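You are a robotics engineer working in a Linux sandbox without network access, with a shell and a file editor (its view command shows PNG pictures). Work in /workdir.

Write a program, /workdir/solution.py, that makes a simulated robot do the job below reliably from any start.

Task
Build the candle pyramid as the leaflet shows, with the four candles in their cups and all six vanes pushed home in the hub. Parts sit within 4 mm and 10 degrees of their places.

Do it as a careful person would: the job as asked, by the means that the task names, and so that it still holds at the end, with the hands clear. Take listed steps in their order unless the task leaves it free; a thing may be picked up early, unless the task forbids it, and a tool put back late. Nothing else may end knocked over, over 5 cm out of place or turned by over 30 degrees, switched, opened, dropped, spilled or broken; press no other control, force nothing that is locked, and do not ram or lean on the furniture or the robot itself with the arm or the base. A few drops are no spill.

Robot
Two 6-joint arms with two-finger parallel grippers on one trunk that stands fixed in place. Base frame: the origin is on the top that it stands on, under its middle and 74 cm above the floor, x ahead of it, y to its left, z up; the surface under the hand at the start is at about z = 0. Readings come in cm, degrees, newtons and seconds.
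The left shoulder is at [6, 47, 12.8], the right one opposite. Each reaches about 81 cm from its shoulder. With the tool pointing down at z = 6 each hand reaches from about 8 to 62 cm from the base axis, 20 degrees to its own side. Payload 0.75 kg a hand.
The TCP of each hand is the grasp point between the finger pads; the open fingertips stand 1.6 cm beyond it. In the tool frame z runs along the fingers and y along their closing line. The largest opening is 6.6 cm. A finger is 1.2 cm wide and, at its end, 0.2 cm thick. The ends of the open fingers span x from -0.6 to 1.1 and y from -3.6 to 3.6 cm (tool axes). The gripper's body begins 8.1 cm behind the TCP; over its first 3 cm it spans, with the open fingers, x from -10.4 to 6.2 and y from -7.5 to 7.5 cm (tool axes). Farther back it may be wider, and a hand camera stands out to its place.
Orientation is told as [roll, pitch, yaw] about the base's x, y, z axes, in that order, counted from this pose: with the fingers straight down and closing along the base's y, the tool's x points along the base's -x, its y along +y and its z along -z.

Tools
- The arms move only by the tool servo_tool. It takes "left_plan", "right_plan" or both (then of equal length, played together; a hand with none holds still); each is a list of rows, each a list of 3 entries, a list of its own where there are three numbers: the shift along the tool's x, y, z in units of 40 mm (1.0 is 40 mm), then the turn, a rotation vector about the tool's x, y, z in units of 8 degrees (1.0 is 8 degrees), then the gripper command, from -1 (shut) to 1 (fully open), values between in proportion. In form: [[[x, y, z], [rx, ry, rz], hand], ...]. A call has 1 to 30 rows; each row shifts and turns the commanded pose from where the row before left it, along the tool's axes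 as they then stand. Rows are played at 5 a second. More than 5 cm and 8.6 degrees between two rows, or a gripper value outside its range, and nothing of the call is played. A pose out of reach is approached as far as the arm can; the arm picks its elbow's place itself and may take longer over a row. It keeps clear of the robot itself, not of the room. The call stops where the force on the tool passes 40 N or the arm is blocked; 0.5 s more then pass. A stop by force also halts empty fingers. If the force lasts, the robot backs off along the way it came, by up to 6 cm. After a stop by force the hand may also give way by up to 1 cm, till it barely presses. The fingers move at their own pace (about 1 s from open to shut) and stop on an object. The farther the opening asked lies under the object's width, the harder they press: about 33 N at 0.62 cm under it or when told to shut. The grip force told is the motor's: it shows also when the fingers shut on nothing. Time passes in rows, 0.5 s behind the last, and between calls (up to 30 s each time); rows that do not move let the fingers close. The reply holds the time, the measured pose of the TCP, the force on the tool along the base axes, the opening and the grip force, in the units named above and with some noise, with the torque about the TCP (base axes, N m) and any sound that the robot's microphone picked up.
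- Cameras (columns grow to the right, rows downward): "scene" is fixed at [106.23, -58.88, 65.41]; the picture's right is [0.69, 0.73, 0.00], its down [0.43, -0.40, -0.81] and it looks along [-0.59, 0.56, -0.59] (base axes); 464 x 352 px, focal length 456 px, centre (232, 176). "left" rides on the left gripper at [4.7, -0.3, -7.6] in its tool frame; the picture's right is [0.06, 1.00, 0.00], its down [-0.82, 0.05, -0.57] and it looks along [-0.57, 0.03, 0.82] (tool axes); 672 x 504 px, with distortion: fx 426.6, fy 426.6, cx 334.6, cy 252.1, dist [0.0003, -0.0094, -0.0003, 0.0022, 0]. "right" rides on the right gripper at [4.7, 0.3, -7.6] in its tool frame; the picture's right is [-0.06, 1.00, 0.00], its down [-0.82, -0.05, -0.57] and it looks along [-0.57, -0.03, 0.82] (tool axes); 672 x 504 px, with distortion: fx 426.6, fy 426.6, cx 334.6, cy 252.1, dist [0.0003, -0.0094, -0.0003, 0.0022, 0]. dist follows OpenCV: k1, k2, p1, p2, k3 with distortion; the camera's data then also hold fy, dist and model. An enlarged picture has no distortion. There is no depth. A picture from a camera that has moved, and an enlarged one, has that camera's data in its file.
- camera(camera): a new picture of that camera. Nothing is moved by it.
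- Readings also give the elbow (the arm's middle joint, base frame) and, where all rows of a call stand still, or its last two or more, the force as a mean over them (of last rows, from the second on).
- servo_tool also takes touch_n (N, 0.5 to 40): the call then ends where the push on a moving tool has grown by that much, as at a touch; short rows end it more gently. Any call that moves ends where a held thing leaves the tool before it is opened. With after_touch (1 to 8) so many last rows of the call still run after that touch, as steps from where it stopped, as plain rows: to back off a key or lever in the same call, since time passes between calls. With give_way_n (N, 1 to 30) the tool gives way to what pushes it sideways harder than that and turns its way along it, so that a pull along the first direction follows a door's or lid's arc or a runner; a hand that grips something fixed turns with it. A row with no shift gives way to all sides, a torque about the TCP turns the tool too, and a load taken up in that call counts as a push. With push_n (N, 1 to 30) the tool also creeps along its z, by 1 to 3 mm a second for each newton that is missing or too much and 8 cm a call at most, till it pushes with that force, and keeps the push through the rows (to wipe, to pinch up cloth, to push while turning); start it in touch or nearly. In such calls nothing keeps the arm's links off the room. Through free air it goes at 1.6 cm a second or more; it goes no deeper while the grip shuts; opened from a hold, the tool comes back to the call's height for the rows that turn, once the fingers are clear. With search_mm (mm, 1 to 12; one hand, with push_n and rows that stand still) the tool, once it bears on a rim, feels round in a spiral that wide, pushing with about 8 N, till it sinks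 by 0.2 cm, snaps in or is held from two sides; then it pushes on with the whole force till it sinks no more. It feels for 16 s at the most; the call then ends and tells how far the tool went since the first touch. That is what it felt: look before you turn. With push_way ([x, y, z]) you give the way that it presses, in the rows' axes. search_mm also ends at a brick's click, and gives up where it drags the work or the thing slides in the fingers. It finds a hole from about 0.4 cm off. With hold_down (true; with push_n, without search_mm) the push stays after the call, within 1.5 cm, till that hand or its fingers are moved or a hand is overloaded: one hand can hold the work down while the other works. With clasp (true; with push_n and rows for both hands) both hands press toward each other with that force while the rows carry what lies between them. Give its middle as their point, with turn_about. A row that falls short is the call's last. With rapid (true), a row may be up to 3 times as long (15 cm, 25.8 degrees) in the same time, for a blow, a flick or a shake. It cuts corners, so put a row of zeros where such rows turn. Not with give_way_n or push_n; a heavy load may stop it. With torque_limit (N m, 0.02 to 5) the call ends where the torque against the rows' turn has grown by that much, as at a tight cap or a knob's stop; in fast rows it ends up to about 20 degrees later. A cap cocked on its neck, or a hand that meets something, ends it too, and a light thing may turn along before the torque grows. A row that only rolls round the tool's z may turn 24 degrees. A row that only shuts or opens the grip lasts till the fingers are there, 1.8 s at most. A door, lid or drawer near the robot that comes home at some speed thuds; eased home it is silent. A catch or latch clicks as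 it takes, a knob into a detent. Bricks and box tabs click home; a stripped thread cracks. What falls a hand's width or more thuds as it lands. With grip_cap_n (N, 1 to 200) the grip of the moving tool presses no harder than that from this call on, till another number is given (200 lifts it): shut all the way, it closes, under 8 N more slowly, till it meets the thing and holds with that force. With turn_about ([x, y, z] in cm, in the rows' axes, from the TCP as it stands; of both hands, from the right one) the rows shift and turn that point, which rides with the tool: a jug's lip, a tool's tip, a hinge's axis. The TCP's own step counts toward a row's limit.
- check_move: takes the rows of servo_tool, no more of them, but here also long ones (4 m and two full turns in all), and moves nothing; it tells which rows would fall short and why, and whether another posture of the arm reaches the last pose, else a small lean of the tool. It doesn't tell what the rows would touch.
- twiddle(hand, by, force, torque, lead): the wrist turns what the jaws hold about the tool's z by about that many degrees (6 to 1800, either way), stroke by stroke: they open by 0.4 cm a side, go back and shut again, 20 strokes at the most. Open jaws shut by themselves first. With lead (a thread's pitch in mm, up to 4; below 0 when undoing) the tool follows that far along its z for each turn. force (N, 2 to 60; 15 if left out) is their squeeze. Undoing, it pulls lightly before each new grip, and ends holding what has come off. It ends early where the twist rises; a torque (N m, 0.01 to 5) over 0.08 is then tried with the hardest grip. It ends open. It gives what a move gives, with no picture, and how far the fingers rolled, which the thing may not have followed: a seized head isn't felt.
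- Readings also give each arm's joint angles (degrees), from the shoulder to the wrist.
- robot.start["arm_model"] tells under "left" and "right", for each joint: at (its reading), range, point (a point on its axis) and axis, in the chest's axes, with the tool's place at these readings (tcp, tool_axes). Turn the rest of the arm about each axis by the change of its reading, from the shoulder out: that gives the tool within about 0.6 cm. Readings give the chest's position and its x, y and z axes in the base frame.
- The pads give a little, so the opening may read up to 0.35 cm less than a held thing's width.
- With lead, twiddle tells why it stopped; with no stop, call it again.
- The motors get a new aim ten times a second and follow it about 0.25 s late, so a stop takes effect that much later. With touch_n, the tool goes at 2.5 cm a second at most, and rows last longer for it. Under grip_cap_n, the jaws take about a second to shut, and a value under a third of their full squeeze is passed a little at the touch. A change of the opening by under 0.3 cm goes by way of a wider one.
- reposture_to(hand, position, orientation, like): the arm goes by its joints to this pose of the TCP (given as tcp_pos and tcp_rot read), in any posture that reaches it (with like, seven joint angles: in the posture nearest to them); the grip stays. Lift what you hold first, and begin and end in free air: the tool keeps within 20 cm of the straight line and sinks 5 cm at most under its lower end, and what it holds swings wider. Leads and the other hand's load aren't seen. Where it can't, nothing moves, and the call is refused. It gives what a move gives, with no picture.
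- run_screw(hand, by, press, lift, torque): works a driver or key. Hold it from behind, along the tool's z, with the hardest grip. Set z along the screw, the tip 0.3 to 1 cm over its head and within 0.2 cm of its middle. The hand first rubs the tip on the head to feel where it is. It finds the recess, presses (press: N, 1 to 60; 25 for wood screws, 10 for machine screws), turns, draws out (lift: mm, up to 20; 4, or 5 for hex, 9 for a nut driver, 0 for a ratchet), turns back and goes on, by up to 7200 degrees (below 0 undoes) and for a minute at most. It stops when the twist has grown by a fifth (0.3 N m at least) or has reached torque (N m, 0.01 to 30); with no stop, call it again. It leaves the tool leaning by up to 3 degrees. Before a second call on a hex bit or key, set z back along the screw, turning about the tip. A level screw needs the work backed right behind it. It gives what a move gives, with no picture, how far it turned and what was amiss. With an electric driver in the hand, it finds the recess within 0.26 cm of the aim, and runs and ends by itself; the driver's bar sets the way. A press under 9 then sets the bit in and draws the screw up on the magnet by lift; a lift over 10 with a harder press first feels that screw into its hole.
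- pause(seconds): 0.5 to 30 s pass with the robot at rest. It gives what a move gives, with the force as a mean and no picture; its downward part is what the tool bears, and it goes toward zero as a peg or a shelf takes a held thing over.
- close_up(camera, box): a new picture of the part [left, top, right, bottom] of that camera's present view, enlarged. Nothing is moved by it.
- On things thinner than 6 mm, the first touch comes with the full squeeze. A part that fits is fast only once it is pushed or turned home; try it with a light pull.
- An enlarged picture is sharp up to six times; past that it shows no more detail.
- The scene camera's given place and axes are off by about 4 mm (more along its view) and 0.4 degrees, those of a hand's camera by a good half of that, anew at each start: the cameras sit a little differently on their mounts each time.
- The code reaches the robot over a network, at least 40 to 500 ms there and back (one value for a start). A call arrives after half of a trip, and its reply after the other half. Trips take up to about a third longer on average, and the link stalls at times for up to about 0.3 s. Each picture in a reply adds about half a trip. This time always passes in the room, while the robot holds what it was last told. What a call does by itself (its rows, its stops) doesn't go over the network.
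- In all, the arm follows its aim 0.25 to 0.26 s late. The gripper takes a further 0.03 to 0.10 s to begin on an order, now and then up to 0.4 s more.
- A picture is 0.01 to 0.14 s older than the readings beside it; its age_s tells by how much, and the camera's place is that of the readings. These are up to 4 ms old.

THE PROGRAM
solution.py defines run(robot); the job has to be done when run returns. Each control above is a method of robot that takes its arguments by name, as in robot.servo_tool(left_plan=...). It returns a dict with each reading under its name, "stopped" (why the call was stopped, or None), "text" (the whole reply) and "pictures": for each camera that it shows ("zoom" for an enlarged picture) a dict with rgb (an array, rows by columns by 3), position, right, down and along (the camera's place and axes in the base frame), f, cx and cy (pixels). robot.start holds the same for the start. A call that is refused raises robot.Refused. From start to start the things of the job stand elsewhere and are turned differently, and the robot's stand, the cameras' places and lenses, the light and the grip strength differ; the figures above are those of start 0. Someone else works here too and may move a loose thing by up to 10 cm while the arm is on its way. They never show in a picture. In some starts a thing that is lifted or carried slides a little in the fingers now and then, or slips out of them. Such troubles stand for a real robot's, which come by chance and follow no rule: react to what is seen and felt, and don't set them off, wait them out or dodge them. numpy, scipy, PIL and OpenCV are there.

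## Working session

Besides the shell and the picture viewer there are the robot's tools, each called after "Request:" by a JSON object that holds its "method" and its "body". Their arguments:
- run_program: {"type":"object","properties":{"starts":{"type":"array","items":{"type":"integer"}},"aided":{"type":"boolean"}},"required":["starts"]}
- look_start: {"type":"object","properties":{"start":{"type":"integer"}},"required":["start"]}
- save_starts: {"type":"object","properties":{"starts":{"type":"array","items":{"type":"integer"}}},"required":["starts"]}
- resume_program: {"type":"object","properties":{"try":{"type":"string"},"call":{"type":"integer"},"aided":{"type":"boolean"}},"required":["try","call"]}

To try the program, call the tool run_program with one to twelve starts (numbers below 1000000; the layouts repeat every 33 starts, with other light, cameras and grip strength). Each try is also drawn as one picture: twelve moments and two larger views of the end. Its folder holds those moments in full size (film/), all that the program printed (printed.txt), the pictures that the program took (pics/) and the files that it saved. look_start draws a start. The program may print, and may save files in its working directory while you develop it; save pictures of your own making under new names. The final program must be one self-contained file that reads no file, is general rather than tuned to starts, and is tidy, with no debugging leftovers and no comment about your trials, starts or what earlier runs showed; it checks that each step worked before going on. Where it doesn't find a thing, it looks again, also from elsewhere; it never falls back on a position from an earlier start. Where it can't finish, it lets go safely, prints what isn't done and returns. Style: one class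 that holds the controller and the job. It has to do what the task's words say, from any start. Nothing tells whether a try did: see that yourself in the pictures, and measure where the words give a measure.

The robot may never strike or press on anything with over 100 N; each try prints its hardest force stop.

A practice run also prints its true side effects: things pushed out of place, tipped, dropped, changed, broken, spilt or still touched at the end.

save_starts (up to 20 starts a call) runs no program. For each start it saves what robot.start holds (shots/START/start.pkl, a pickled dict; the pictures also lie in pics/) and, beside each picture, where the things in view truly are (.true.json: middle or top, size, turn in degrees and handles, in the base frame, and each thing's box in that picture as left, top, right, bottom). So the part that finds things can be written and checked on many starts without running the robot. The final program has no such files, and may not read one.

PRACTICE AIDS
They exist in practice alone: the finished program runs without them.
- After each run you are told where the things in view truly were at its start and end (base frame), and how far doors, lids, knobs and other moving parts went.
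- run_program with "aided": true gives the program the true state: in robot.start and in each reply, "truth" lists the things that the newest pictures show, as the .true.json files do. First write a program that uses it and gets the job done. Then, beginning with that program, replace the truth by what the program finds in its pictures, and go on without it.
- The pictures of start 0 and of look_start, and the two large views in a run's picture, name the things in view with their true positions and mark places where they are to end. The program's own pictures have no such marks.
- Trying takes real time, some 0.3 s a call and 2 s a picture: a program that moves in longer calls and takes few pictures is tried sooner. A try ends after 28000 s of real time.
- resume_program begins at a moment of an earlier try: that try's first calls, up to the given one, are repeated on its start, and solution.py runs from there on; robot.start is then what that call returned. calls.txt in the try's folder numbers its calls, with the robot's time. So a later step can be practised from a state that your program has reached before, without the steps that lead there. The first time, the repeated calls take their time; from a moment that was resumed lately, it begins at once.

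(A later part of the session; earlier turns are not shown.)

View /workdir/m.png

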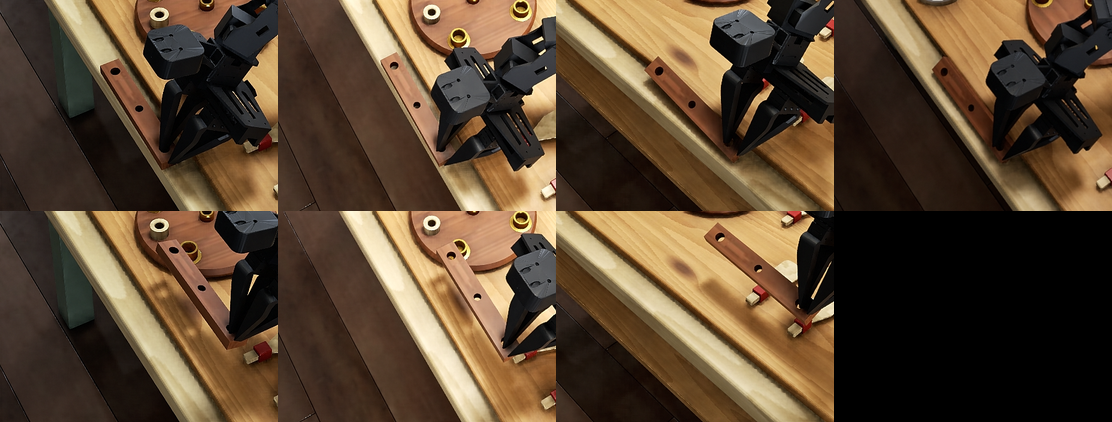

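```bash
cd /workdir; cat src/a_parts.py
```

```text
# ---------------------------------------------------------------- the things of the job

BOARD_TOP, TABLE_EDGE = 1.4, 20.
WORK_PLACE = np.array([(x, y, z) for x in (-26, 23) for y in (-50, 50) for z in (0, 8)])
POST_X, CUP_XY, POST_LENGTH, SHAFT_LENGTH, TENON = 6.2, 4.667, 13.7, 17., 1.3
HUB_HEIGHT, HUB_BORE = 16.2, 2.4
CUPS = [(x * CUP_XY, y * CUP_XY) for x in (-1, 1) for y in (-1, 1)]
HOLDERS = [(-11.15, y) for y in (-36.1, -31.3, -26.5, -21.7)]
SOCKETS = [spin(EZ, 60 * k) @ shift(2.8, 0, 3.6) @ spin(EY, -8) @ spin(EX, 30) for k in range(6)]
WIDEST = 6.6
GRIP_FORCE = {'candle': 14}
FINGER = (-.11, .85, .02, .14, 1.72), (-2.3, 2, .67, 2.67, -4)  # its x and y from..to, at its tip's z and its root's
KNUCKLE = (-2.8, 2.8), (.75, 2.7), (-6.9, -4)
PALM = [((-2.7, 3.2), (-7.5, 7.5), (-9.8, -6.9)), ((-3.3, 1.9), (-2.2, 2.2), (-14.5, -9.8)),
        ((-2.8, 2.8), (-3, 3), (-23, -14.5)), ((3.2, 6.3), (-1.2, 1.2), (-9.2, -7.1)),
        ((-10.6, -5.6), (-2.2, 2.2), (-12.3, -7.7)), ((-7, -3.3), (-1.5, 1.5), (-14.5, -11.5))]


def tube(radius, heights, mouth, hole, material, at=None):
    """An upright tube with a chamfered mouth."""
    low, high = heights
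    return lathe([(radius, low), (radius, high), (mouth, high), (hole, high + hole - mouth), (hole, low)],
                 material, at, caps=(True, False))


def foot_model():
    solids = [lathe([(8.68, .2), (8.68, .5), (8.3, 1.6)], DARK, sides=64), tube(.89, (0, 2.6), .56, .45, BRASS)]
    solids += [tube(1.1, (1.6, 3), .63, .52, PALE, shift(x)) for x in (-POST_X, POST_X)]
    for x, y in CUPS:
        solids += [tube(1.05, (1.65, 3), .85, .75, BRASS, shift(x, y)), bore([(1.5, 1.65)], shift(x, y))]
    return shape(solids)


def turntable_model():
    tiers = [(1.02, 2), (.6, 2.73)], [(.8, 2.73), (.5, 3.44)], [(.61, 3.44), (.18, 4.8)]
    return shape([lathe([(4, 0), (4, 1)], PALE, sides=48), lathe([(4, 1), (4, 1.4)], WHITE, sides=48),
                  tube(.89, (1.4, 4.4), .65, .45, RED)]
                 + [lathe(tier, GREEN, shift(x)) for x in (-2.8, 2.8) for tier in tiers])


def post_model():
    half = [(.48, 3.06), (.78, 4.7), (.56, 6.21)]
    turned = half + [(.85, POST_LENGTH / 2)] + [(r, POST_LENGTH - z) for r, z in half[::-1]]
    solids = [lathe(turned, PALE, creases=False, caps=(False, False))]
    for end in (np.eye(4), shift(z=POST_LENGTH) @ spin(EX, 180)):
        solids += [lathe([(.4, 0), (.5, .1), (.5, TENON)], PALE, end, creases=False),
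                   block((-.79, .79), (-.79, .79), (TENON, 3.06), RED, end, bevel=.07)]
    return shape(solids)


def yoke_model():
    holes = [bore([(r, 1.2)], face @ shift(x)) for x, r in ((-POST_X, .55), (0, .44), (POST_X, .55))
             for face in (np.eye(4), shift(z=1.2) @ spin(EX, 180))]
    return shape([block((-7.8, 7.8), (-1.2, 1.2), (0, 1.2), DARK)] + holes)


def shaft_model():
    return shape([lathe([(.34, 0), (.4, .06), (.4, SHAFT_LENGTH - .06), (.34, SHAFT_LENGTH)], BRASS, creases=False)])


def candle_model():
    return shape([lathe([(.66, 0), (.69, .1), (.69, 5.53), (.46, 5.8)], WAX)])


def hub_model():
    solids = [lathe([(1.04, 0), (1.04, 2.5)], BRASS), lathe([(1.4, 2.5), (1.4, 3.7), (.75, 4)], PALE),
              lathe([(.78, 4), (.52, 4.35), (.8, 5.22), (.17, 6)], RED, creases=False)]
    for socket in SOCKETS:
        mouth = loft([rectangle(-.43 - k, .43 + k, -.63 - k, .63 + k, z) for k, z in ((.05, 0), (0, 0), (0, -.1))],
                     UNSEEN, socket @ spin(EY, 90), caps=(False, False))
        mouth.edges, mouth.sharp = mouth.edges[:4], np.ones(4, bool)
        solids += [block((-1.7, 0), (-.78, .78), (-.58, .58), PALE, socket), mouth]
    return shape(solids)


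def vane_model():
    side = [(1.6, -.6), (4, -1.5), (7, -1.5), (7.48, -1.3), (7.68, -.82)]
    outline = side + [(x, -y) for x, y in side[::-1]]
    blade = loft([[(x, y, z) for x, y in outline] for z in (-.1, .1)], PALE)
    blade.boxes = [block((x, 7.68), (-y, y), (-.1, .1), PALE).boxes[0] for x, y in ((1.6, .8), (2.3, 1.1), (3, 1.5))]
    return shape([block((-TENON, 0), (-.5, .5), (-.3, .3), PALE), block((0, 1.6), (-.7, .7), (-.7, .7), RED, bevel=.085), blade])


def board_model():
    """The board with its candle holders and the shaft's cradles; the origin is on the table under its middle."""
    solids = [block((-16.5, 16.5), (-41, 41), (0, BOARD_TOP), BOARD)]
    solids[0].slices = []  # it hides next to nothing, and so cannot hide a part that is guessed too low
    solids += [tube(1.17, (BOARD_TOP, 2.35), .82, .78, PALE, shift(*at)) for at in HOLDERS]
    solids += [block((-5.45, -2.85), (y - .5, y + .5), (BOARD_TOP, 2.6), PALE) for y in (-33.3, -20.9)]
    return shape(solids)


def stand_model():
    """The leaflet's stand; the origin is under the middle of its lower edge."""
    return shape([block((-.3, 0), (-20.95, 20.95), (0, 29.8), WHITE, shift(z=1.1) @ spin(EY, -30))])


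def finger_solids(gap):
    return [loft([rectangle(x0, x1, *sorted((side * (y0 + gap / 2), side * (y1 + gap / 2))), z)
                  for x0, x1, y0, y1, z in FINGER[::-1]], BLACK, creases=False, caps=(False, True)) for side in (-1, 1)]


@lru_cache(8)
def fingers_model(gap):
    return shape(finger_solids(gap), dots=100)


@lru_cache(32)
def gripper_model(gap):
    """Fingers, knuckles and palm, with the cameras on both sides of it."""
    knuckles = [(KNUCKLE[0], sorted(side * np.add(KNUCKLE[1], gap / 2)), KNUCKLE[2]) for side in (-1, 1)]
    return shape(finger_solids(gap) + [block(*box, BLACK) for box in knuckles + PALM], dots=1)


TABLE_MODEL = shape([block((-90, TABLE_EDGE + 3), (-90, 90), (-10, 0), PALE)], dots=1)  # in the board's axes
UPPER_ARM_MODEL = shape([block((-3, 3), (-4.5, 4.5), (-4, UPPER_ARM + 3), BLACK)], dots=1)
FOREARM_MODEL = shape([block((-3.2, 3.2), (-3.2, 3.2), (-FOREARM - 3, 2), BLACK)], dots=1)
UPPER_ARM_POINTS = np.linspace(UPPER_ARM / 2, UPPER_ARM, 6)[:, None] * EZ
FOREARM_POINTS, LINK_RADIUS = np.linspace(-FOREARM, 0, 11)[:, None] * EZ, 4.8


def skin(corners, spacing):
    """Points all over the hull of eight corners, which are given as a 2 x 2 x 2 x 3 array."""
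    counts = [int(norm(np.diff(corners, axis=axis), axis=-1).max() / spacing) + 2 for axis in range(3)]
    weights = [np.linspace((1, 0), (0, 1), count) for count in counts]
    points = np.einsum('ai,bj,ck,ijkx->abcx', *weights, corners)
    outer = np.ones(counts, bool)
    outer[1:-1, 1:-1, 1:-1] = False
    return points[outer]


def box_skin(xs, ys, zs, spacing):
    return skin(np.stack(np.meshgrid(xs, ys, zs, indexing='ij'), -1), spacing)


def finger_skin(near, far, spacing):
    """Points on the finger at positive y, between two distances from its tip."""
    tip, root = np.array(FINGER)
    sections = [tip + (root - tip) * distance / (tip[4] - root[4]) for distance in (near, far)]
    return skin(np.array([[[(s[i], s[2 + j], s[4]) for s in sections] for j in (0, 1)] for i in (0, 1)]), spacing)


# Points that stand for the gripper when it is checked against other things, and the room that each of them wants.
FINGER_POINTS = np.concatenate([finger_skin(0, 2.2, .6), finger_skin(2.9, 5.7, 1.2), box_skin(*KNUCKLE, 1.9)])
PALM_POINTS = np.concatenate([box_skin(*box, 2.3) for box in PALM])
HAND_ROOM = np.r_[np.tile(np.interp(FINGER_POINTS[:, 2], (-4, 0), (.25, .06)), 2), np.full(len(PALM_POINTS), .4)]


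def inner_balls(xs, ys, zs):
    """A few balls (middle, radius) inside a box, grown by the room that the palm wants."""
    radius = min(high - low for low, high in (xs, ys, zs)) / 2
    steps = [np.linspace(low + radius, high - radius, int((high - low) / radius / 2 + .7)) for low, high in (xs, ys, zs)]
    return np.stack(np.meshgrid(*steps, radius + .35), -1).reshape(-1, 4)


HAND_BALLS = np.concatenate([inner_balls(*box) for box in PALM] + [[(x, 0, 1.72, -.05) for x in FINGER[0][:2]]])


def outline_points(model):
    return np.concatenate([model.corners[::len(model.corners) // 60 + 1], model.dots[::3]])


def hand_points(gap):
    finger = FINGER_POINTS + (0, gap / 2, 0)
    return np.concatenate([finger, finger * (1, -1, 1), PALM_POINTS])


def kind(name, count, model, material, mark, mark_size, rests, period):
    """A kind of part: how to spot it (a mark of some material), how it usually lies, and what turn about the
    vertical brings it onto itself then."""
    return Record(name=name, count=count, model=model, material=material, mark=np.array(mark, float),
                  mark_size=mark_size, rests=rests, period=period)


UPRIGHT, LYING = np.eye(3), turn(EY, 90)
FOOT = kind('foot', 1, foot_model(), DARK, (0, 0, 1.6), 13, [UPRIGHT], 180)
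TURNTABLE = kind('turntable', 1, turntable_model(), RED, (0, 0, 3.2), 1.9, [UPRIGHT], 180)
POST = kind('post', 2, post_model(), RED, (0, 0, 2.2), 1.8, [LYING], 360)
YOKE = kind('yoke', 1, yoke_model(), DARK, (0, 0, .6), 2.4, [turn(EX, a) for a in (0, 30, -30, 90)], 180)
SHAFT = kind('shaft', 1, shaft_model(), BRASS, (0, 0, SHAFT_LENGTH / 2), 1.2, [LYING], 180)
CANDLE = kind('candle', 4, candle_model(), WAX, (0, 0, 3.4), 2.2, [UPRIGHT], 1)
HUB = kind('hub', 1, hub_model(), RED, (0, 0, 5), 1.5, [UPRIGHT], 60)
VANE = kind('vane', 6, vane_model(), RED, (.8, 0, 0), 1.6, [UPRIGHT], 360)
KINDS = FOOT, TURNTABLE, POST, YOKE, SHAFT, CANDLE, HUB, VANE

# Where the board holds parts ready, in its axes.
STORES = {'post': [shift(x, -24.75, BOARD_TOP + .8) @ spin(EX, 90) for x in (1.85, 6.85)],
          'shaft': [shift(-4.15, -18.6, 2.6) @ spin(EX, 90)],
          'candle': [shift(x, y, BOARD_TOP) for x, y in HOLDERS]}


def ground_under(points):
    """The height of the board or the table under points that are given in the board's axes."""
    return BOARD_TOP * ((np.abs(points[..., 0]) < 16.5) & (np.abs(points[..., 1]) < 41))


def can_lie(model, R):
    """Whether a thing that is turned so is near enough to lying flat or standing upright."""
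    offsets = model.middle - model.corners
    stands = abs(R[2, 2]) > .97 and model.radius < 9 * np.ptp(offsets[:, 0]) / 4
    return stands or (offsets @ R[2, :3]).max() < 1.6 * offsets.max(0).min() + 1.2


def resting_poses(sort, eye, ray, R):
    """Poses (board's axes) at which a part that is turned by R lies on the board or the table, its mark on a ray."""
    poses, mark = [], R @ sort.mark
    for level in (BOARD_TOP, 0):
        T = pose(R, eye + ray * (level + mark[2] - (sort.model.corners @ R[2]).min() - eye[2]) / ray[2] - mark)
        middle = carry(T, sort.model.middle)
        if middle[0] < TABLE_EDGE + 3 and level in ground_under(middle + [(1.2, 1.2, 0), (-1.2, -1.2, 0)]):
            poses.append(T)
    return poses


def grounded(model, T, eye):
    """The place along the line of sight at which a thing with this pose (board's axes) rests on what is under it."""
    points, ray = carry(T, np.concatenate([model.corners[::3], model.dots])), unit(T[:3, 3] - eye)
    moves = np.arange(-3, 3, .1)[:, None] * ray
    sunk = (ground_under(points + moves[:, None]) - points[:, 2] - moves[:, 2:] > .1).mean(1) > .01
    return T[:3, 3] + moves[np.argmax(sunk) - 1 if sunk.any() and not sunk[0] else len(moves) // 2]


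def grip_rows(middle, width, face=np.eye(3), cost=0., angles=range(0, 360, 10), flips=(0, 180), depths=(1.5, 1., .52),
              skew=0., roll=0.):
    """Tool poses in a part's axes, before the fingers shut and after, with widths, openings and costs.

    The fingers shut along face's y and reach past middle by a depth. At a skew or a roll they turn the part."""
    variants = [(spin(EY, angle) @ spin(EZ, flip) @ shift(.09 * depth - .37, 0, depth - 1.72), room, cost + dear + tight)
                for angle in angles for flip in flips for depth, dear in zip(depths, (0, .15, .5))
                for room, tight in ((.55, 0), (.25, .7))]
    tools, rooms, costs = (np.array(column) for column in zip(*variants))
    across = width / np.cos(np.radians(skew)) + 1.8 * np.tan(np.radians(abs(skew))) + abs(roll) / 50
    return (pose(face, middle) @ spin(EZ, skew) @ spin(EX, roll) @ tools, pose(face, middle) @ tools,
            np.full(len(tools), width), np.minimum(across + 2 * rooms, WIDEST), costs + (abs(skew) + abs(roll)) / 8)


def grip_table(seating, others=()):
    """Grips that are firm enough to seat a part, and others that only serve to move it."""
    columns = [np.concatenate(column) for column in zip(*seating, *others)]
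    seats = np.arange(len(columns[0])) < sum(len(rows[0]) for rows in seating)
    return Record(**dict(zip(('poses', 'held', 'widths', 'gaps', 'costs'), columns)), seats=seats, least=1)


def round_grips(height, width, cost=0.):
    return [grip_rows((0, 0, height), width, turn(EZ, angle), cost) for angle in range(0, 180, 10)]


def spins(step):
    return np.array([spin(EZ, angle) for angle in range(0, 360, step)])


def end_for_end(length, turns):
    return np.concatenate([turns, turns @ shift(z=length) @ spin(EX, 180)])


def yoke_grips():
    def rows(x, face, width, **options):
        return grip_rows((x, 0, .6), width, turn(EX, face), abs(x) / 4, depths=(.6, .12, -.25), **options)
    skews = [sign * angle for angle in (10, 18, 26, 33, 40, 47) for sign in (-1, 1)]
    return grip_table([rows(x, 0, 2.4, angles=range(180, 270, 5), skew=skew) for x in (-2, 0, 2) for skew in [0] + skews[:4]],
                      [rows(x, face, width, angles=range(180, 265, 5), flips=(180,), skew=skew, roll=roll)
                       for x in (0, 3, 5, 6.5) for face, width in ((0, 2.4), (90, 1.2)) for skew in [0] + skews
                       for roll in (0, -12, 12)])


def vane_grips():
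    """On the collar: short of the hub's mouth and, where the fingers lie low over the blade, short of its neck."""
    def rows(slope, face=0):
        tip = np.interp(slope, (40, 90, 140), (.52, .85, .7)), 0, np.interp(abs(slope - 90), (0, 30, 50), (-.45, -.2, 0))
        return grip_rows(turn(EX, face) @ tip, 1.4, turn(EX, face), max(55 - slope, 0) / 30, [270 - slope], depths=(0,))
    return grip_table([rows(slope) for slope in range(35, 101, 5)],
                      [rows(slope) for slope in range(105, 141, 5)] + [rows(slope, 90) for slope in range(40, 141, 10)])


FINE = range(0, 360, 5)
TURNTABLE.grips = grip_table(round_grips(3.4, 1.78))
POST.grips = grip_table([grip_rows((0, 0, POST_LENGTH - 2.2), 1.58, angles=FINE)])
YOKE.grips = yoke_grips()
SHAFT.grips = grip_table([grip_rows((0, 0, SHAFT_LENGTH - 1.1), .8, cost=cost, angles=FINE, depths=depths)
                          for cost, depths in ((0, (1.5, 1., .52)), (2, (.25, .05, -.12)))])
CANDLE.grips = grip_table([grip_rows((0, 0, z), 1.38, cost=cost, angles=range(180, 280, 5), depths=(1.5, .8))
                           for z, cost in ((4.4, 0), (5.1, .3))])
HUB.grips = grip_table(round_grips(5.15, 1.55) + round_grips(1.2, 2.08, .3))
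VANE.grips = vane_grips()

# The turns that bring a part onto itself, which spare the tables above their copies.
TURNTABLE.alike = HUB.alike = np.eye(4)[None]
VANE.alike = np.array([np.eye(4), spin(EX, 180)])
POST.alike, SHAFT.alike = end_for_end(POST_LENGTH, spins(90)), end_for_end(SHAFT_LENGTH, spins(10))
YOKE.alike, CANDLE.alike = end_for_end(1.2, spins(180)), spins(6)
```

```bash
cd /workdir; cat src/f_plan.py src/j_job.py
```

```text
    # ------------------------------------------------------------ planning

    def postures(self, arm, T):
        """The joint readings at which the hand truly has this pose, or each of these."""
        return joint_angles(arm.shoulder, inverse(arm.base.local) @ T @ inverse(arm.hand.local)) - arm.offsets

    def hand_pose(self, arm, q):
        return arm.base.local @ tool_pose(arm.shoulder, q + arm.offsets) @ arm.hand.local

    def obstacles(self, without=(), extra=()):
        """The boxes round the table and all that is known, but for some bodies or arms."""
        return boxes([(TABLE_MODEL, self.place(self.board)), *self.solids(without), *extra])

    def spaces(self, arm, q, gap, bounds):
        """How far from the boxes the hand's points are in a posture; the links' space counts as the palm's."""
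        frames = joint_frames(arm.shoulder, q + arm.offsets)
        points = carry(arm.base.local @ frames[-1] @ arm.hand.local, hand_points(gap))
        fingers = 2 * len(FINGER_POINTS)
        spaces = np.r_[distances(bounds, points[:fingers], 3), distances(bounds, points[fingers:], 3.5)]
        links = np.concatenate([carry(frames[1], UPPER_ARM_POINTS), carry(frames[3], FOREARM_POINTS)])
        spaces[-1] = min(spaces[-1], distances(bounds, carry(arm.base.local, links), 8).min() - LINK_RADIUS)
        return spaces

    def clearance(self, arm, q, gap, bounds, load=None):
        """The least room to spare round an arm in a posture; load gives points of a thing in its hand."""
        room = (self.spaces(arm, q, gap, bounds) - HAND_ROOM).min()
        return room if load is None else min(room, distances(bounds, carry(self.hand_pose(arm, q), load), 3).min())

    def route(self, arm, goal):
        """A few postures that lead to the goal on straight lines in the joints, clear of everything and, away
        from both ends, above whatever may lie on the board. None if there are none."""
        bounds, gap = self.obstacles([arm, arm.held]), max(arm.gap, arm.opening)
        load = arm.held and carry(arm.held.local, outline_points(arm.held.model))
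        lows = np.concatenate([hand_points(gap)[::7], load if arm.held else np.zeros((1, 3))])
        hands = [self.hand_pose(arm, q) for q in (arm.q, goal)]
        ends = [carry(hand, lows) for hand in hands]
        rooms = [self.clearance(arm, q, gap, bounds, load) for q in (arm.q, goal)]

        def allowed(q, care):
            points = carry(self.hand_pose(arm, q), lows)
            aways = [norm((points - end)[:, :2], axis=1).max() for end in ends]
            height = min(9.5, *(end[:, 2].min() - .5 + .45 * care * max(away - 3, 0) for end, away in zip(ends, aways)))
            room = min(1.8 * care, *(min(r - .1, .7 * care * r) + .15 * care * away for r, away in zip(rooms, aways)))
            return points[:, 2].min() > height and self.clearance(arm, q, gap, bounds, load) > room

        def free(a, b, care):
            count = int(travel(b - a) / 2) + 1
            return all(allowed(a + (b - a) * k / count, care) for k in sorted(range(1, count + 1), key=lambda k: k % 5))

        seeds = [arm.q, goal, (arm.q + goal) / 2]
        raised = [shift(z=up) @ hand @ shift(z=-back) for hand in hands for up, back in ((5, 0), (11, 0), (3, 6))]
        nodes = seeds[:2] + [np.clip(q + lift, JOINT_LOW, JOINT_HIGH) for q in seeds for lift in LIFTS]
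        nodes += [q for q in self.postures(arm, np.array(raised)) if np.isfinite(strain(q))]
        for care in (1, 1, .7, .45):
            queue, paths = [(0., 0., 0, 0)], {}
            while queue:
                _, length, node, before = heapq.heappop(queue)
                if node in paths or (node and not free(nodes[before], nodes[node], care)):
                    continue
                paths[node] = paths.get(before, []) + [nodes[node]]
                if node == 1:
                    return paths[1][1:]
                for k, q in enumerate(nodes):
                    longer = length + travel(q - nodes[node]) + 6
                    heapq.heappush(queue, (longer + travel(goal - q), longer, k, node))
            LOG('route is hard', arm.name, care, np.array(rooms), len(paths))
            strays = self.random.normal((0, -12, 10, 0, 5, 0), (10, 12, 15, 15, 15, 20), (6, 3, 6))
            nodes += list(np.clip(seeds + strays, JOINT_LOW, JOINT_HIGH).reshape(-1, 6))
        return None

    def station(self, body, parent, places, ways, costs=0., without=(), extra=()):
        """Where a part may be taken or left: its possible poses in a parent's axes, with their costs and the
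        ways (base frame) along which it leaves or arrives."""
        return Record(body=body, places=places, poses=self.place(parent) @ places, seats=None, options={},
                      ways=np.broadcast_to(ways, (len(places), 3)), costs=np.broadcast_to(costs, len(places)),
                      bounds=self.obstacles([body, *self.arms, *without], extra))

    def roughly_clear(self, hands, bounds):
        """Which of many hand poses are worth a closer check."""
        clear = np.ones(len(hands), bool)
        for *middle, radius in HAND_BALLS[::-1]:
            points = hands[clear, :3, :3] @ middle + hands[clear, :3, 3]
            clear[clear] = distances(bounds, points, radius + .1) > radius if len(points) else False
        return clear

    def options(self, arm, station, tools):
        """The costs of having the hand at each tool pose of a part at each pose of a station, room aside."""
        if (arm, id(tools)) not in station.options:
            wrists = (tools @ (0, 0, -HAND_LENGTH, 1)) @ station.poses[:, :3].transpose(0, 2, 1)
            near = (norm(wrists - arm.shoulder, axis=2) < 62) & (wrists[..., 2] > 4)
            ks, gs = np.nonzero(near)
            hands = station.poses[ks] @ tools[gs]
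            keep = np.isfinite(strain(self.postures(arm, hands)))
            keep[keep] = self.roughly_clear(hands[keep], station.bounds)
            stops = hands[keep], hands[keep] @ shift(z=-BACK_OFF), hands[keep]
            stops[2][:, :3, 3] += station.ways[ks[keep]]
            postures = np.array([self.postures(arm, T) for T in stops])
            strains, smooth = strain(postures), np.abs(postures - postures[0]).max((0, 2), initial=0) < 65
            costs = np.full(near.shape, np.inf)
            costs[ks[keep], gs[keep]] = np.where(smooth, (strains.max(0) + strains[0]) / 2, np.inf)
            station.options[arm, id(tools)] = Record(costs=costs + station.costs[:, None], checked=set(), tools=tools)
        return station.options[arm, id(tools)]

    def cramp(self, arm, station, k, grips, grip, hand):
        """The cost of what little room a hand has that comes to a part at one pose of a station and goes its way."""
        T, way = station.poses[k], station.ways[k]
        own, ease, gap = boxes([(station.body.model, T)]), np.inf, grips.gaps[grip]
        for back in (0, 1.2, 2.6, BACK_OFF):
            U = hand @ shift(z=-back)
            ease = min(ease, 2 * (distances(own, carry(U, hand_points(gap)), 2) / HAND_ROOM).min())
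            if ease < grips.least:
                return np.inf
            ease = min(ease, (self.spaces(arm, self.postures(arm, U), gap, station.bounds) / HAND_ROOM).min())
        for part in np.linspace(1, 0, int(norm(way) / 2) + 2, endpoint=False):
            if ease < grips.least:
                return np.inf
            q = self.postures(arm, shift(*way * part) @ hand)
            ease = min(ease, (self.spaces(arm, q, grips.widths[grip], station.bounds) / HAND_ROOM).min())
        turned = hand @ inverse(grips.held[grip])
        if norm(turned - T) > .01:
            points = carry(turned, outline_points(station.body.model))
            points[:, 2] = np.maximum(points[:, 2], BOARD_TOP + .6)
            ease = min(ease, distances(station.bounds, points).min() * 8)
        return 4 * max(1 - ease / 4.5, 0) ** 2 if ease >= grips.least else np.inf

    def easiest(self, arm, station, grips, tools, grip, limit):
        """The cheapest of a station's poses for a grip, with its cost; the room is checked only as far as needed."""
        options = self.options(arm, station, tools)
        costs = options.costs[:, grip]
        while True:
            k = costs.argmin()
            if costs[k] >= limit or (k, grip) in options.checked:
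                return k, costs[k]
            costs[k] += self.cramp(arm, station, k, grips, grip, station.poses[k] @ tools[grip])
            options.checked.add((k, grip))

    def plan_carry(self, start, goal, limit=np.inf):
        """The best way for one hand to bring a part from one station to another, if one costs less than limit."""
        grips, plan = start.body.kind.grips, None
        for arm in self.arms:
            takes = self.options(arm, start, grips.poses).costs.min(0) + grips.costs
            if takes.min() >= limit:
                continue
            puts = self.options(arm, goal, grips.held).costs.min(0) + np.where(grips.seats | (not goal.seats), 0, np.inf)
            for grip in np.argsort(takes + puts):
                if takes[grip] + puts[grip] >= limit:
                    break
                i, take = self.easiest(arm, start, grips, grips.poses, grip, limit - puts[grip] - grips.costs[grip])
                take += grips.costs[grip]
                if take + puts[grip] < limit:
                    k, put = self.easiest(arm, goal, grips, grips.held, grip, limit - take)
                    if take + put < limit:
                        limit = take + put
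                        plan = Record(arm=arm, start=start, first=i, goal=goal, last=k, grip=grip, cost=limit)
        return plan

    def rests(self, body, extra=()):
        """Stations on the board where a part can be put down for the time being, those for both hands first."""
        sort = body.kind
        bounds = boxes([(other.model, self.relative(other, self.board)) for other in self.parts + [self.stand]
                        if other.known and other is not body])
        found = []
        for x in np.arange(-13, 12, 4):
            for y in np.arange(-32, 33, 4):
                spot = carry(self.place(self.board), (x, y, 0))
                far = max(norm(spot - arm.shoulder) for arm in self.arms)
                for yaw in np.arange(0, sort.period if sort is VANE else min(sort.period, 180), 30):
                    R = turn(EZ, yaw) @ sort.rests[0]
                    T = pose(R, (x, y, BOARD_TOP + ((sort.model.middle - sort.model.corners) @ R[2]).max()) - R @ sort.model.middle)
                    points = carry(T, outline_points(sort.model))
                    room = distances(bounds, points).min()
                    if room > 1.8 and (np.abs(points[:, :2]) < (15.5, 39)).all() and (points[:, 1] > -17).all():
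                        found.append((max(far - 66, 0) + 1.5 * (5 - room), len(found), T))
        for *_, T in sorted(found)[:150]:
            yield self.station(body, self.board, T @ sort.alike, (0, 0, 3), extra=extra)

    def plan_relay(self, start, goal, limit, extra=()):
        """The move that brings a part to a place with a better grip for its goal, if both moves cost less than limit."""
        plan = None
        for count, rest in enumerate(self.rests(start.body, extra)):
            if limit < 1.5 or count > np.interp(limit, (3, 5, 10), (4, 25, 150)):
                break
            second = self.plan_carry(rest, goal, limit)
            first = second and self.plan_carry(start, rest, limit - second.cost)
            if first:
                plan, plan.then, limit = first, second, first.cost + second.cost - .3
        return plan

    # ------------------------------------------------------------ the job

    def start_up(self):
        """Finds the parts, and learns from the hands' cameras how far off the arms' readings are."""
        for arm in self.arms:
            self.park(arm)
        self.survey()
        for arm, near in product(self.arms, (False, True)):
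            if near:
                self.observe(arm, [], self.middle(self.foot if self.foot.known else self.board)[None], [self.foot])
            view = self.picture(arm.camera)
            self.track(view, arm.camera, arm.hand)
            known = [body for body in self.parts if body.known]
            result = known and self.try_fit(view, arm.camera, self.board, known)
            LOG('group', result and (round(result.score, 2), round(norm(result.z), 1)))
            if result and result.score > .45:
                self.take_fit(result)
                for body in known:
                    self.track(view, arm.camera, body)
        self.find_missing(scene=False)
        if not self.foot.known:
            raise Trouble('the foot is not to be found')
        self.plan_seats()

    def seat(self, sort, local, stages, turns=np.eye(4)[None], tips=((0, 0, 0),), parent=None):
        """A place for a part. Its stages tell how far short of it the part meets each opening, and whose that is."""
        return Record(kind=sort, parent=parent or self.foot, local=local, stages=stages, turns=turns, part=None,
                      tips=np.array(tips, float), way=EX if sort is VANE else EZ)

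    def plan_seats(self):
        """The seats in the leaflet's order."""
        foot, hub, posts = [self.foot], [self.hub], self.of_kind(POST)
        turntable, yoke = self.of_kind(TURNTABLE), self.of_kind(YOKE)

        def far_first(places):
            return sorted(places, key=lambda T: -norm(carry(self.place(self.foot), T[:3, 3]) - self.right.shoulder))

        self.seats = [
            self.seat(TURNTABLE, shift(z=1.6), [(1, foot)], spins(10)),
            *[self.seat(POST, T, [(TENON, foot)], spins(10)) for T in far_first([shift(x, 0, 1.72) for x in (-POST_X, POST_X)])],
            self.seat(YOKE, shift(z=14.1), [(TENON, posts)], spins(180), [(-POST_X, 0, 0), (POST_X, 0, 0)]),
            self.seat(SHAFT, shift(z=1.6), [(13.7, yoke), (4.4, turntable)], spins(10)),
            *[self.seat(CANDLE, T, [(1.3, foot)], spins(6)) for T in far_first([shift(x, y, 1.7) for x, y in CUPS])],
            self.seat(HUB, shift(z=HUB_HEIGHT), [(HUB_BORE, yoke)], spins(10)),
            *[self.seat(VANE, T, [(TENON, hub)], tips=[(-TENON, 0, 0)], parent=self.hub) for T in SOCKETS]]

    def open_seats(self):
        """The seat that is next; of the vanes' seats, any may be."""
        seats = [seat for seat in self.seats if not seat.part]
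        return seats if seats and seats[0].kind is VANE else seats[:1]

    def seated(self):
        return [seat.part for seat in self.seats if seat.part]

    def loose(self, sort):
        return [body for body in self.of_kind(sort) if body.known and not body.seat]

    def source(self, body, extra=()):
        """The station at which a part lies now; one that is stuck in a seat has to leave it the way it came."""
        seat = body.stuck_in
        way = self.way_out(seat) * (seat.stages[0][0] + 1.5) if seat else (0, 0, 3)
        return self.station(body, body, body.kind.alike, way, without=[seat.parent] if seat else (), extra=extra)

    def goal(self, body, seats, without=(), extra=()):
        """The station of some seats. A part had best be turned as the leaflet draws it, the hub as suits the vanes."""
        choices = [(seat, T) for seat in seats for T in seat.turns]
        homes = {seat: self.home(seat) @ shift(.3 * (seat.kind is VANE)) for seat in seats}
        poses = np.array([homes[seat] @ T for seat, T in choices])
        yaws, costs = np.array([heading(T[:3, 0]) for T in poses]), 0.
        if body.kind in (TURNTABLE, POST):
            off = np.abs(wrap(yaws - heading(self.place(self.foot)[:3, 0]), 90 if body.kind is POST else 180))
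            costs = np.minimum(off, 15) / (5 if body.kind is POST else 10)
        elif body.kind is HUB and self.wished is not None:
            costs = np.abs(wrap(yaws - self.wished, 60)) / 8
        ways = [homes[seat][:3, :3] @ seat.way * (seat.stages[0][0] + 1.5) for seat, _ in choices]
        station = self.station(body, None, poses, ways, costs, without, extra)
        station.seats = choices
        return station

    def plan_direct(self, bodies, seats, limit, **options):
        """The best move that brings one of some parts straight to one of some seats."""
        best = None
        for body in sorted(bodies, key=lambda body: (body.failures, abs(self.middle(body)[1]))):
            plan = self.plan_carry(self.source(body), self.goal(body, seats, **options), limit - 1.5 * body.failures)
            if plan:
                best, limit = plan, plan.cost + 1.5 * body.failures - .5
        return best

    def plan_move(self, bodies, seats, **options):
        """The best move toward some seats: straight there, or to a place where a part can be gripped better."""
        plan = self.plan_direct(bodies, seats, 14., **options)
        body = plan.start.body if plan else min(bodies, key=lambda body: body.failures)
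        limit = plan.cost + 1.5 * body.failures - DETOUR * (1 + body.relays) if plan else 25.
        plan = self.plan_relay(self.source(body), self.goal(body, seats, **options), limit) or plan
        if not plan:
            body.failures += 1
            raise Trouble(f'no hand can bring the {body.name} to its seat')
        LOG('plan', plan.start.body.name, plan.arm.name, plan.cost, 'direct' if plan.goal.seats else 'relay')
        return plan

    def plan_vane(self):
        """The best move of a vane if the hub could be turned at will; notes the heading that its socket should have."""
        seats = [self.seat(VANE, shift(z=HUB_HEIGHT) @ T @ SOCKETS[0], [(TENON, [])]) for T in spins(10)]
        plan = self.plan_move(self.loose(VANE), seats, without=[self.hub, *self.rotor()])
        last = plan if plan.goal.seats else plan.then
        self.wished = heading(last.goal.poses[last.last][:3, 0])
        return plan

    def prepare(self, sort):
        """Brings a part within easy reach, if the growing pyramid would bar the way to it."""
        index = [seat.kind for seat in self.seats].index(sort)
        earlier = [(seat.kind.model, self.home(seat)) for seat in self.seats[:index]]
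        for body in self.loose(sort):
            goal = self.goal(body, [self.seats[index]], extra=earlier)
            late = self.plan_carry(self.source(body, earlier), goal, 14.)
            plan = self.plan_relay(self.source(body), goal, late.cost - DETOUR if late else 25., earlier)
            LOG('prepare', sort.name, late and late.cost, plan and (plan.arm.name, round(plan.cost, 1), plan.then.arm.name, round(plan.then.cost, 1)))
            if plan and not self.carry_out(plan):
                return
        self.prepared.append(sort)

    def carry_out(self, plan):
        """Makes a planned move. False if the part turns out to lie elsewhere."""
        arm, body = plan.arm, plan.start.body
        body.failures += 1
        if not self.take(plan):
            body.failures -= .7
            return False
        if plan.goal.seats:
            self.place_held(arm, plan.goal)
        else:
            self.put_down(arm, [plan.goal])
            body.relays += 1
        body.failures = 0
        return True

    def place_held(self, arm, goal):
        """Seats the part in a hand and checks it; puts it down if this grip has not served."""
        body, k = arm.held, self.best_place(arm, goal)
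        arm.tries += 1
        if k is None or arm.tries > 2:
            return self.put_down(arm)
        seat, turned = goal.seats[k]
        seat.local = seat.local @ turned
        self.insert(arm, seat)
        last = all(other.part for other in self.seats if other.kind is seat.kind)
        self.review(self.seated() if last else [member for member in seat.stages[0][1] if member.seat] + [body])

    def advance(self):
        """Does the next thing that the job needs."""
        seats = self.open_seats()
        sort, bodies = seats[0].kind, self.loose(seats[0].kind)
        for arm in self.arms:
            if arm.held:
                return self.place_held(arm, self.goal(arm.held, seats)) if arm.held.kind is sort else self.put_down(arm)
        if not bodies or not self.foot.known:
            raise Trouble(f'the {sort.name if self.foot.known else FOOT.name} is not to be found')
        for body, seat in product(bodies, seats):
            if self.misfit(body, seat) < 1 and not body.stuck_in:
                seat.part, body.seat = body, seat
                return self.attach(body, seat.parent)
        for far in (YOKE, HUB):
            if far not in self.prepared:
                return self.prepare(far)
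        if sort is HUB and self.loose(VANE):
            self.plan_vane()
        plan = self.plan_vane() if sort is VANE else self.plan_move(bodies, seats)
        if sort is VANE and plan.goal.seats:
            plan = self.plan_direct(bodies, seats, plan.cost + 1.5 * plan.start.body.failures + 2.5)
        if plan:
            self.carry_out(plan)
        elif self.rotor():
            angles = [wrap(self.wished - heading(self.home(seat)[:3, 0])) for seat in seats]
            self.turn_rotor(float(np.clip(min(angles, key=abs), -70, 70)))
        else:
            self.unseat(self.hub)

    def build(self):
        """Works till every seat is filled, or till nothing has come of many tries."""
        most, setbacks, steps, troubled = 0, 0, 0, False
        while setbacks < 8 and steps < 16:
            steps += 1
            try:
                if not self.seats:
                    self.start_up()
                elif troubled:
                    self.census()
                elif self.open_seats():
                    self.advance()
                elif self.lean() > .3 and self.straightened < 3:
                    self.straighten()
                else:
                    return
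                troubled = False
            except (Trouble, self.robot.Refused) as trouble:
                LOG('TROUBLE', trouble)
                setbacks, troubled, self.last_trouble = setbacks + 1, True, trouble
            filled = len(self.seated())
            if filled > most:
                most, setbacks, steps = filled, 0, 0
            LOG_STEP(self)

    def finish(self):
        """Frees the hands, takes them clear and tells what is not done."""
        for arm, action in product(self.arms, (self.put_down, self.park)):
            try:
                if arm.held or action == self.park:
                    action(arm)
            except (Trouble, self.robot.Refused) as trouble:
                print(f'The {arm.name} hand is not clear: {trouble}.')
        undone = [seat.kind.name for seat in self.seats if not seat.part or self.misfit(seat.part, seat) > 1.1]
        if undone or not self.seats:
            print(f'Not done: {", ".join(undone) or "everything"}. Last trouble: {self.last_trouble}.')
        else:
            print('The pyramid is built.')
```

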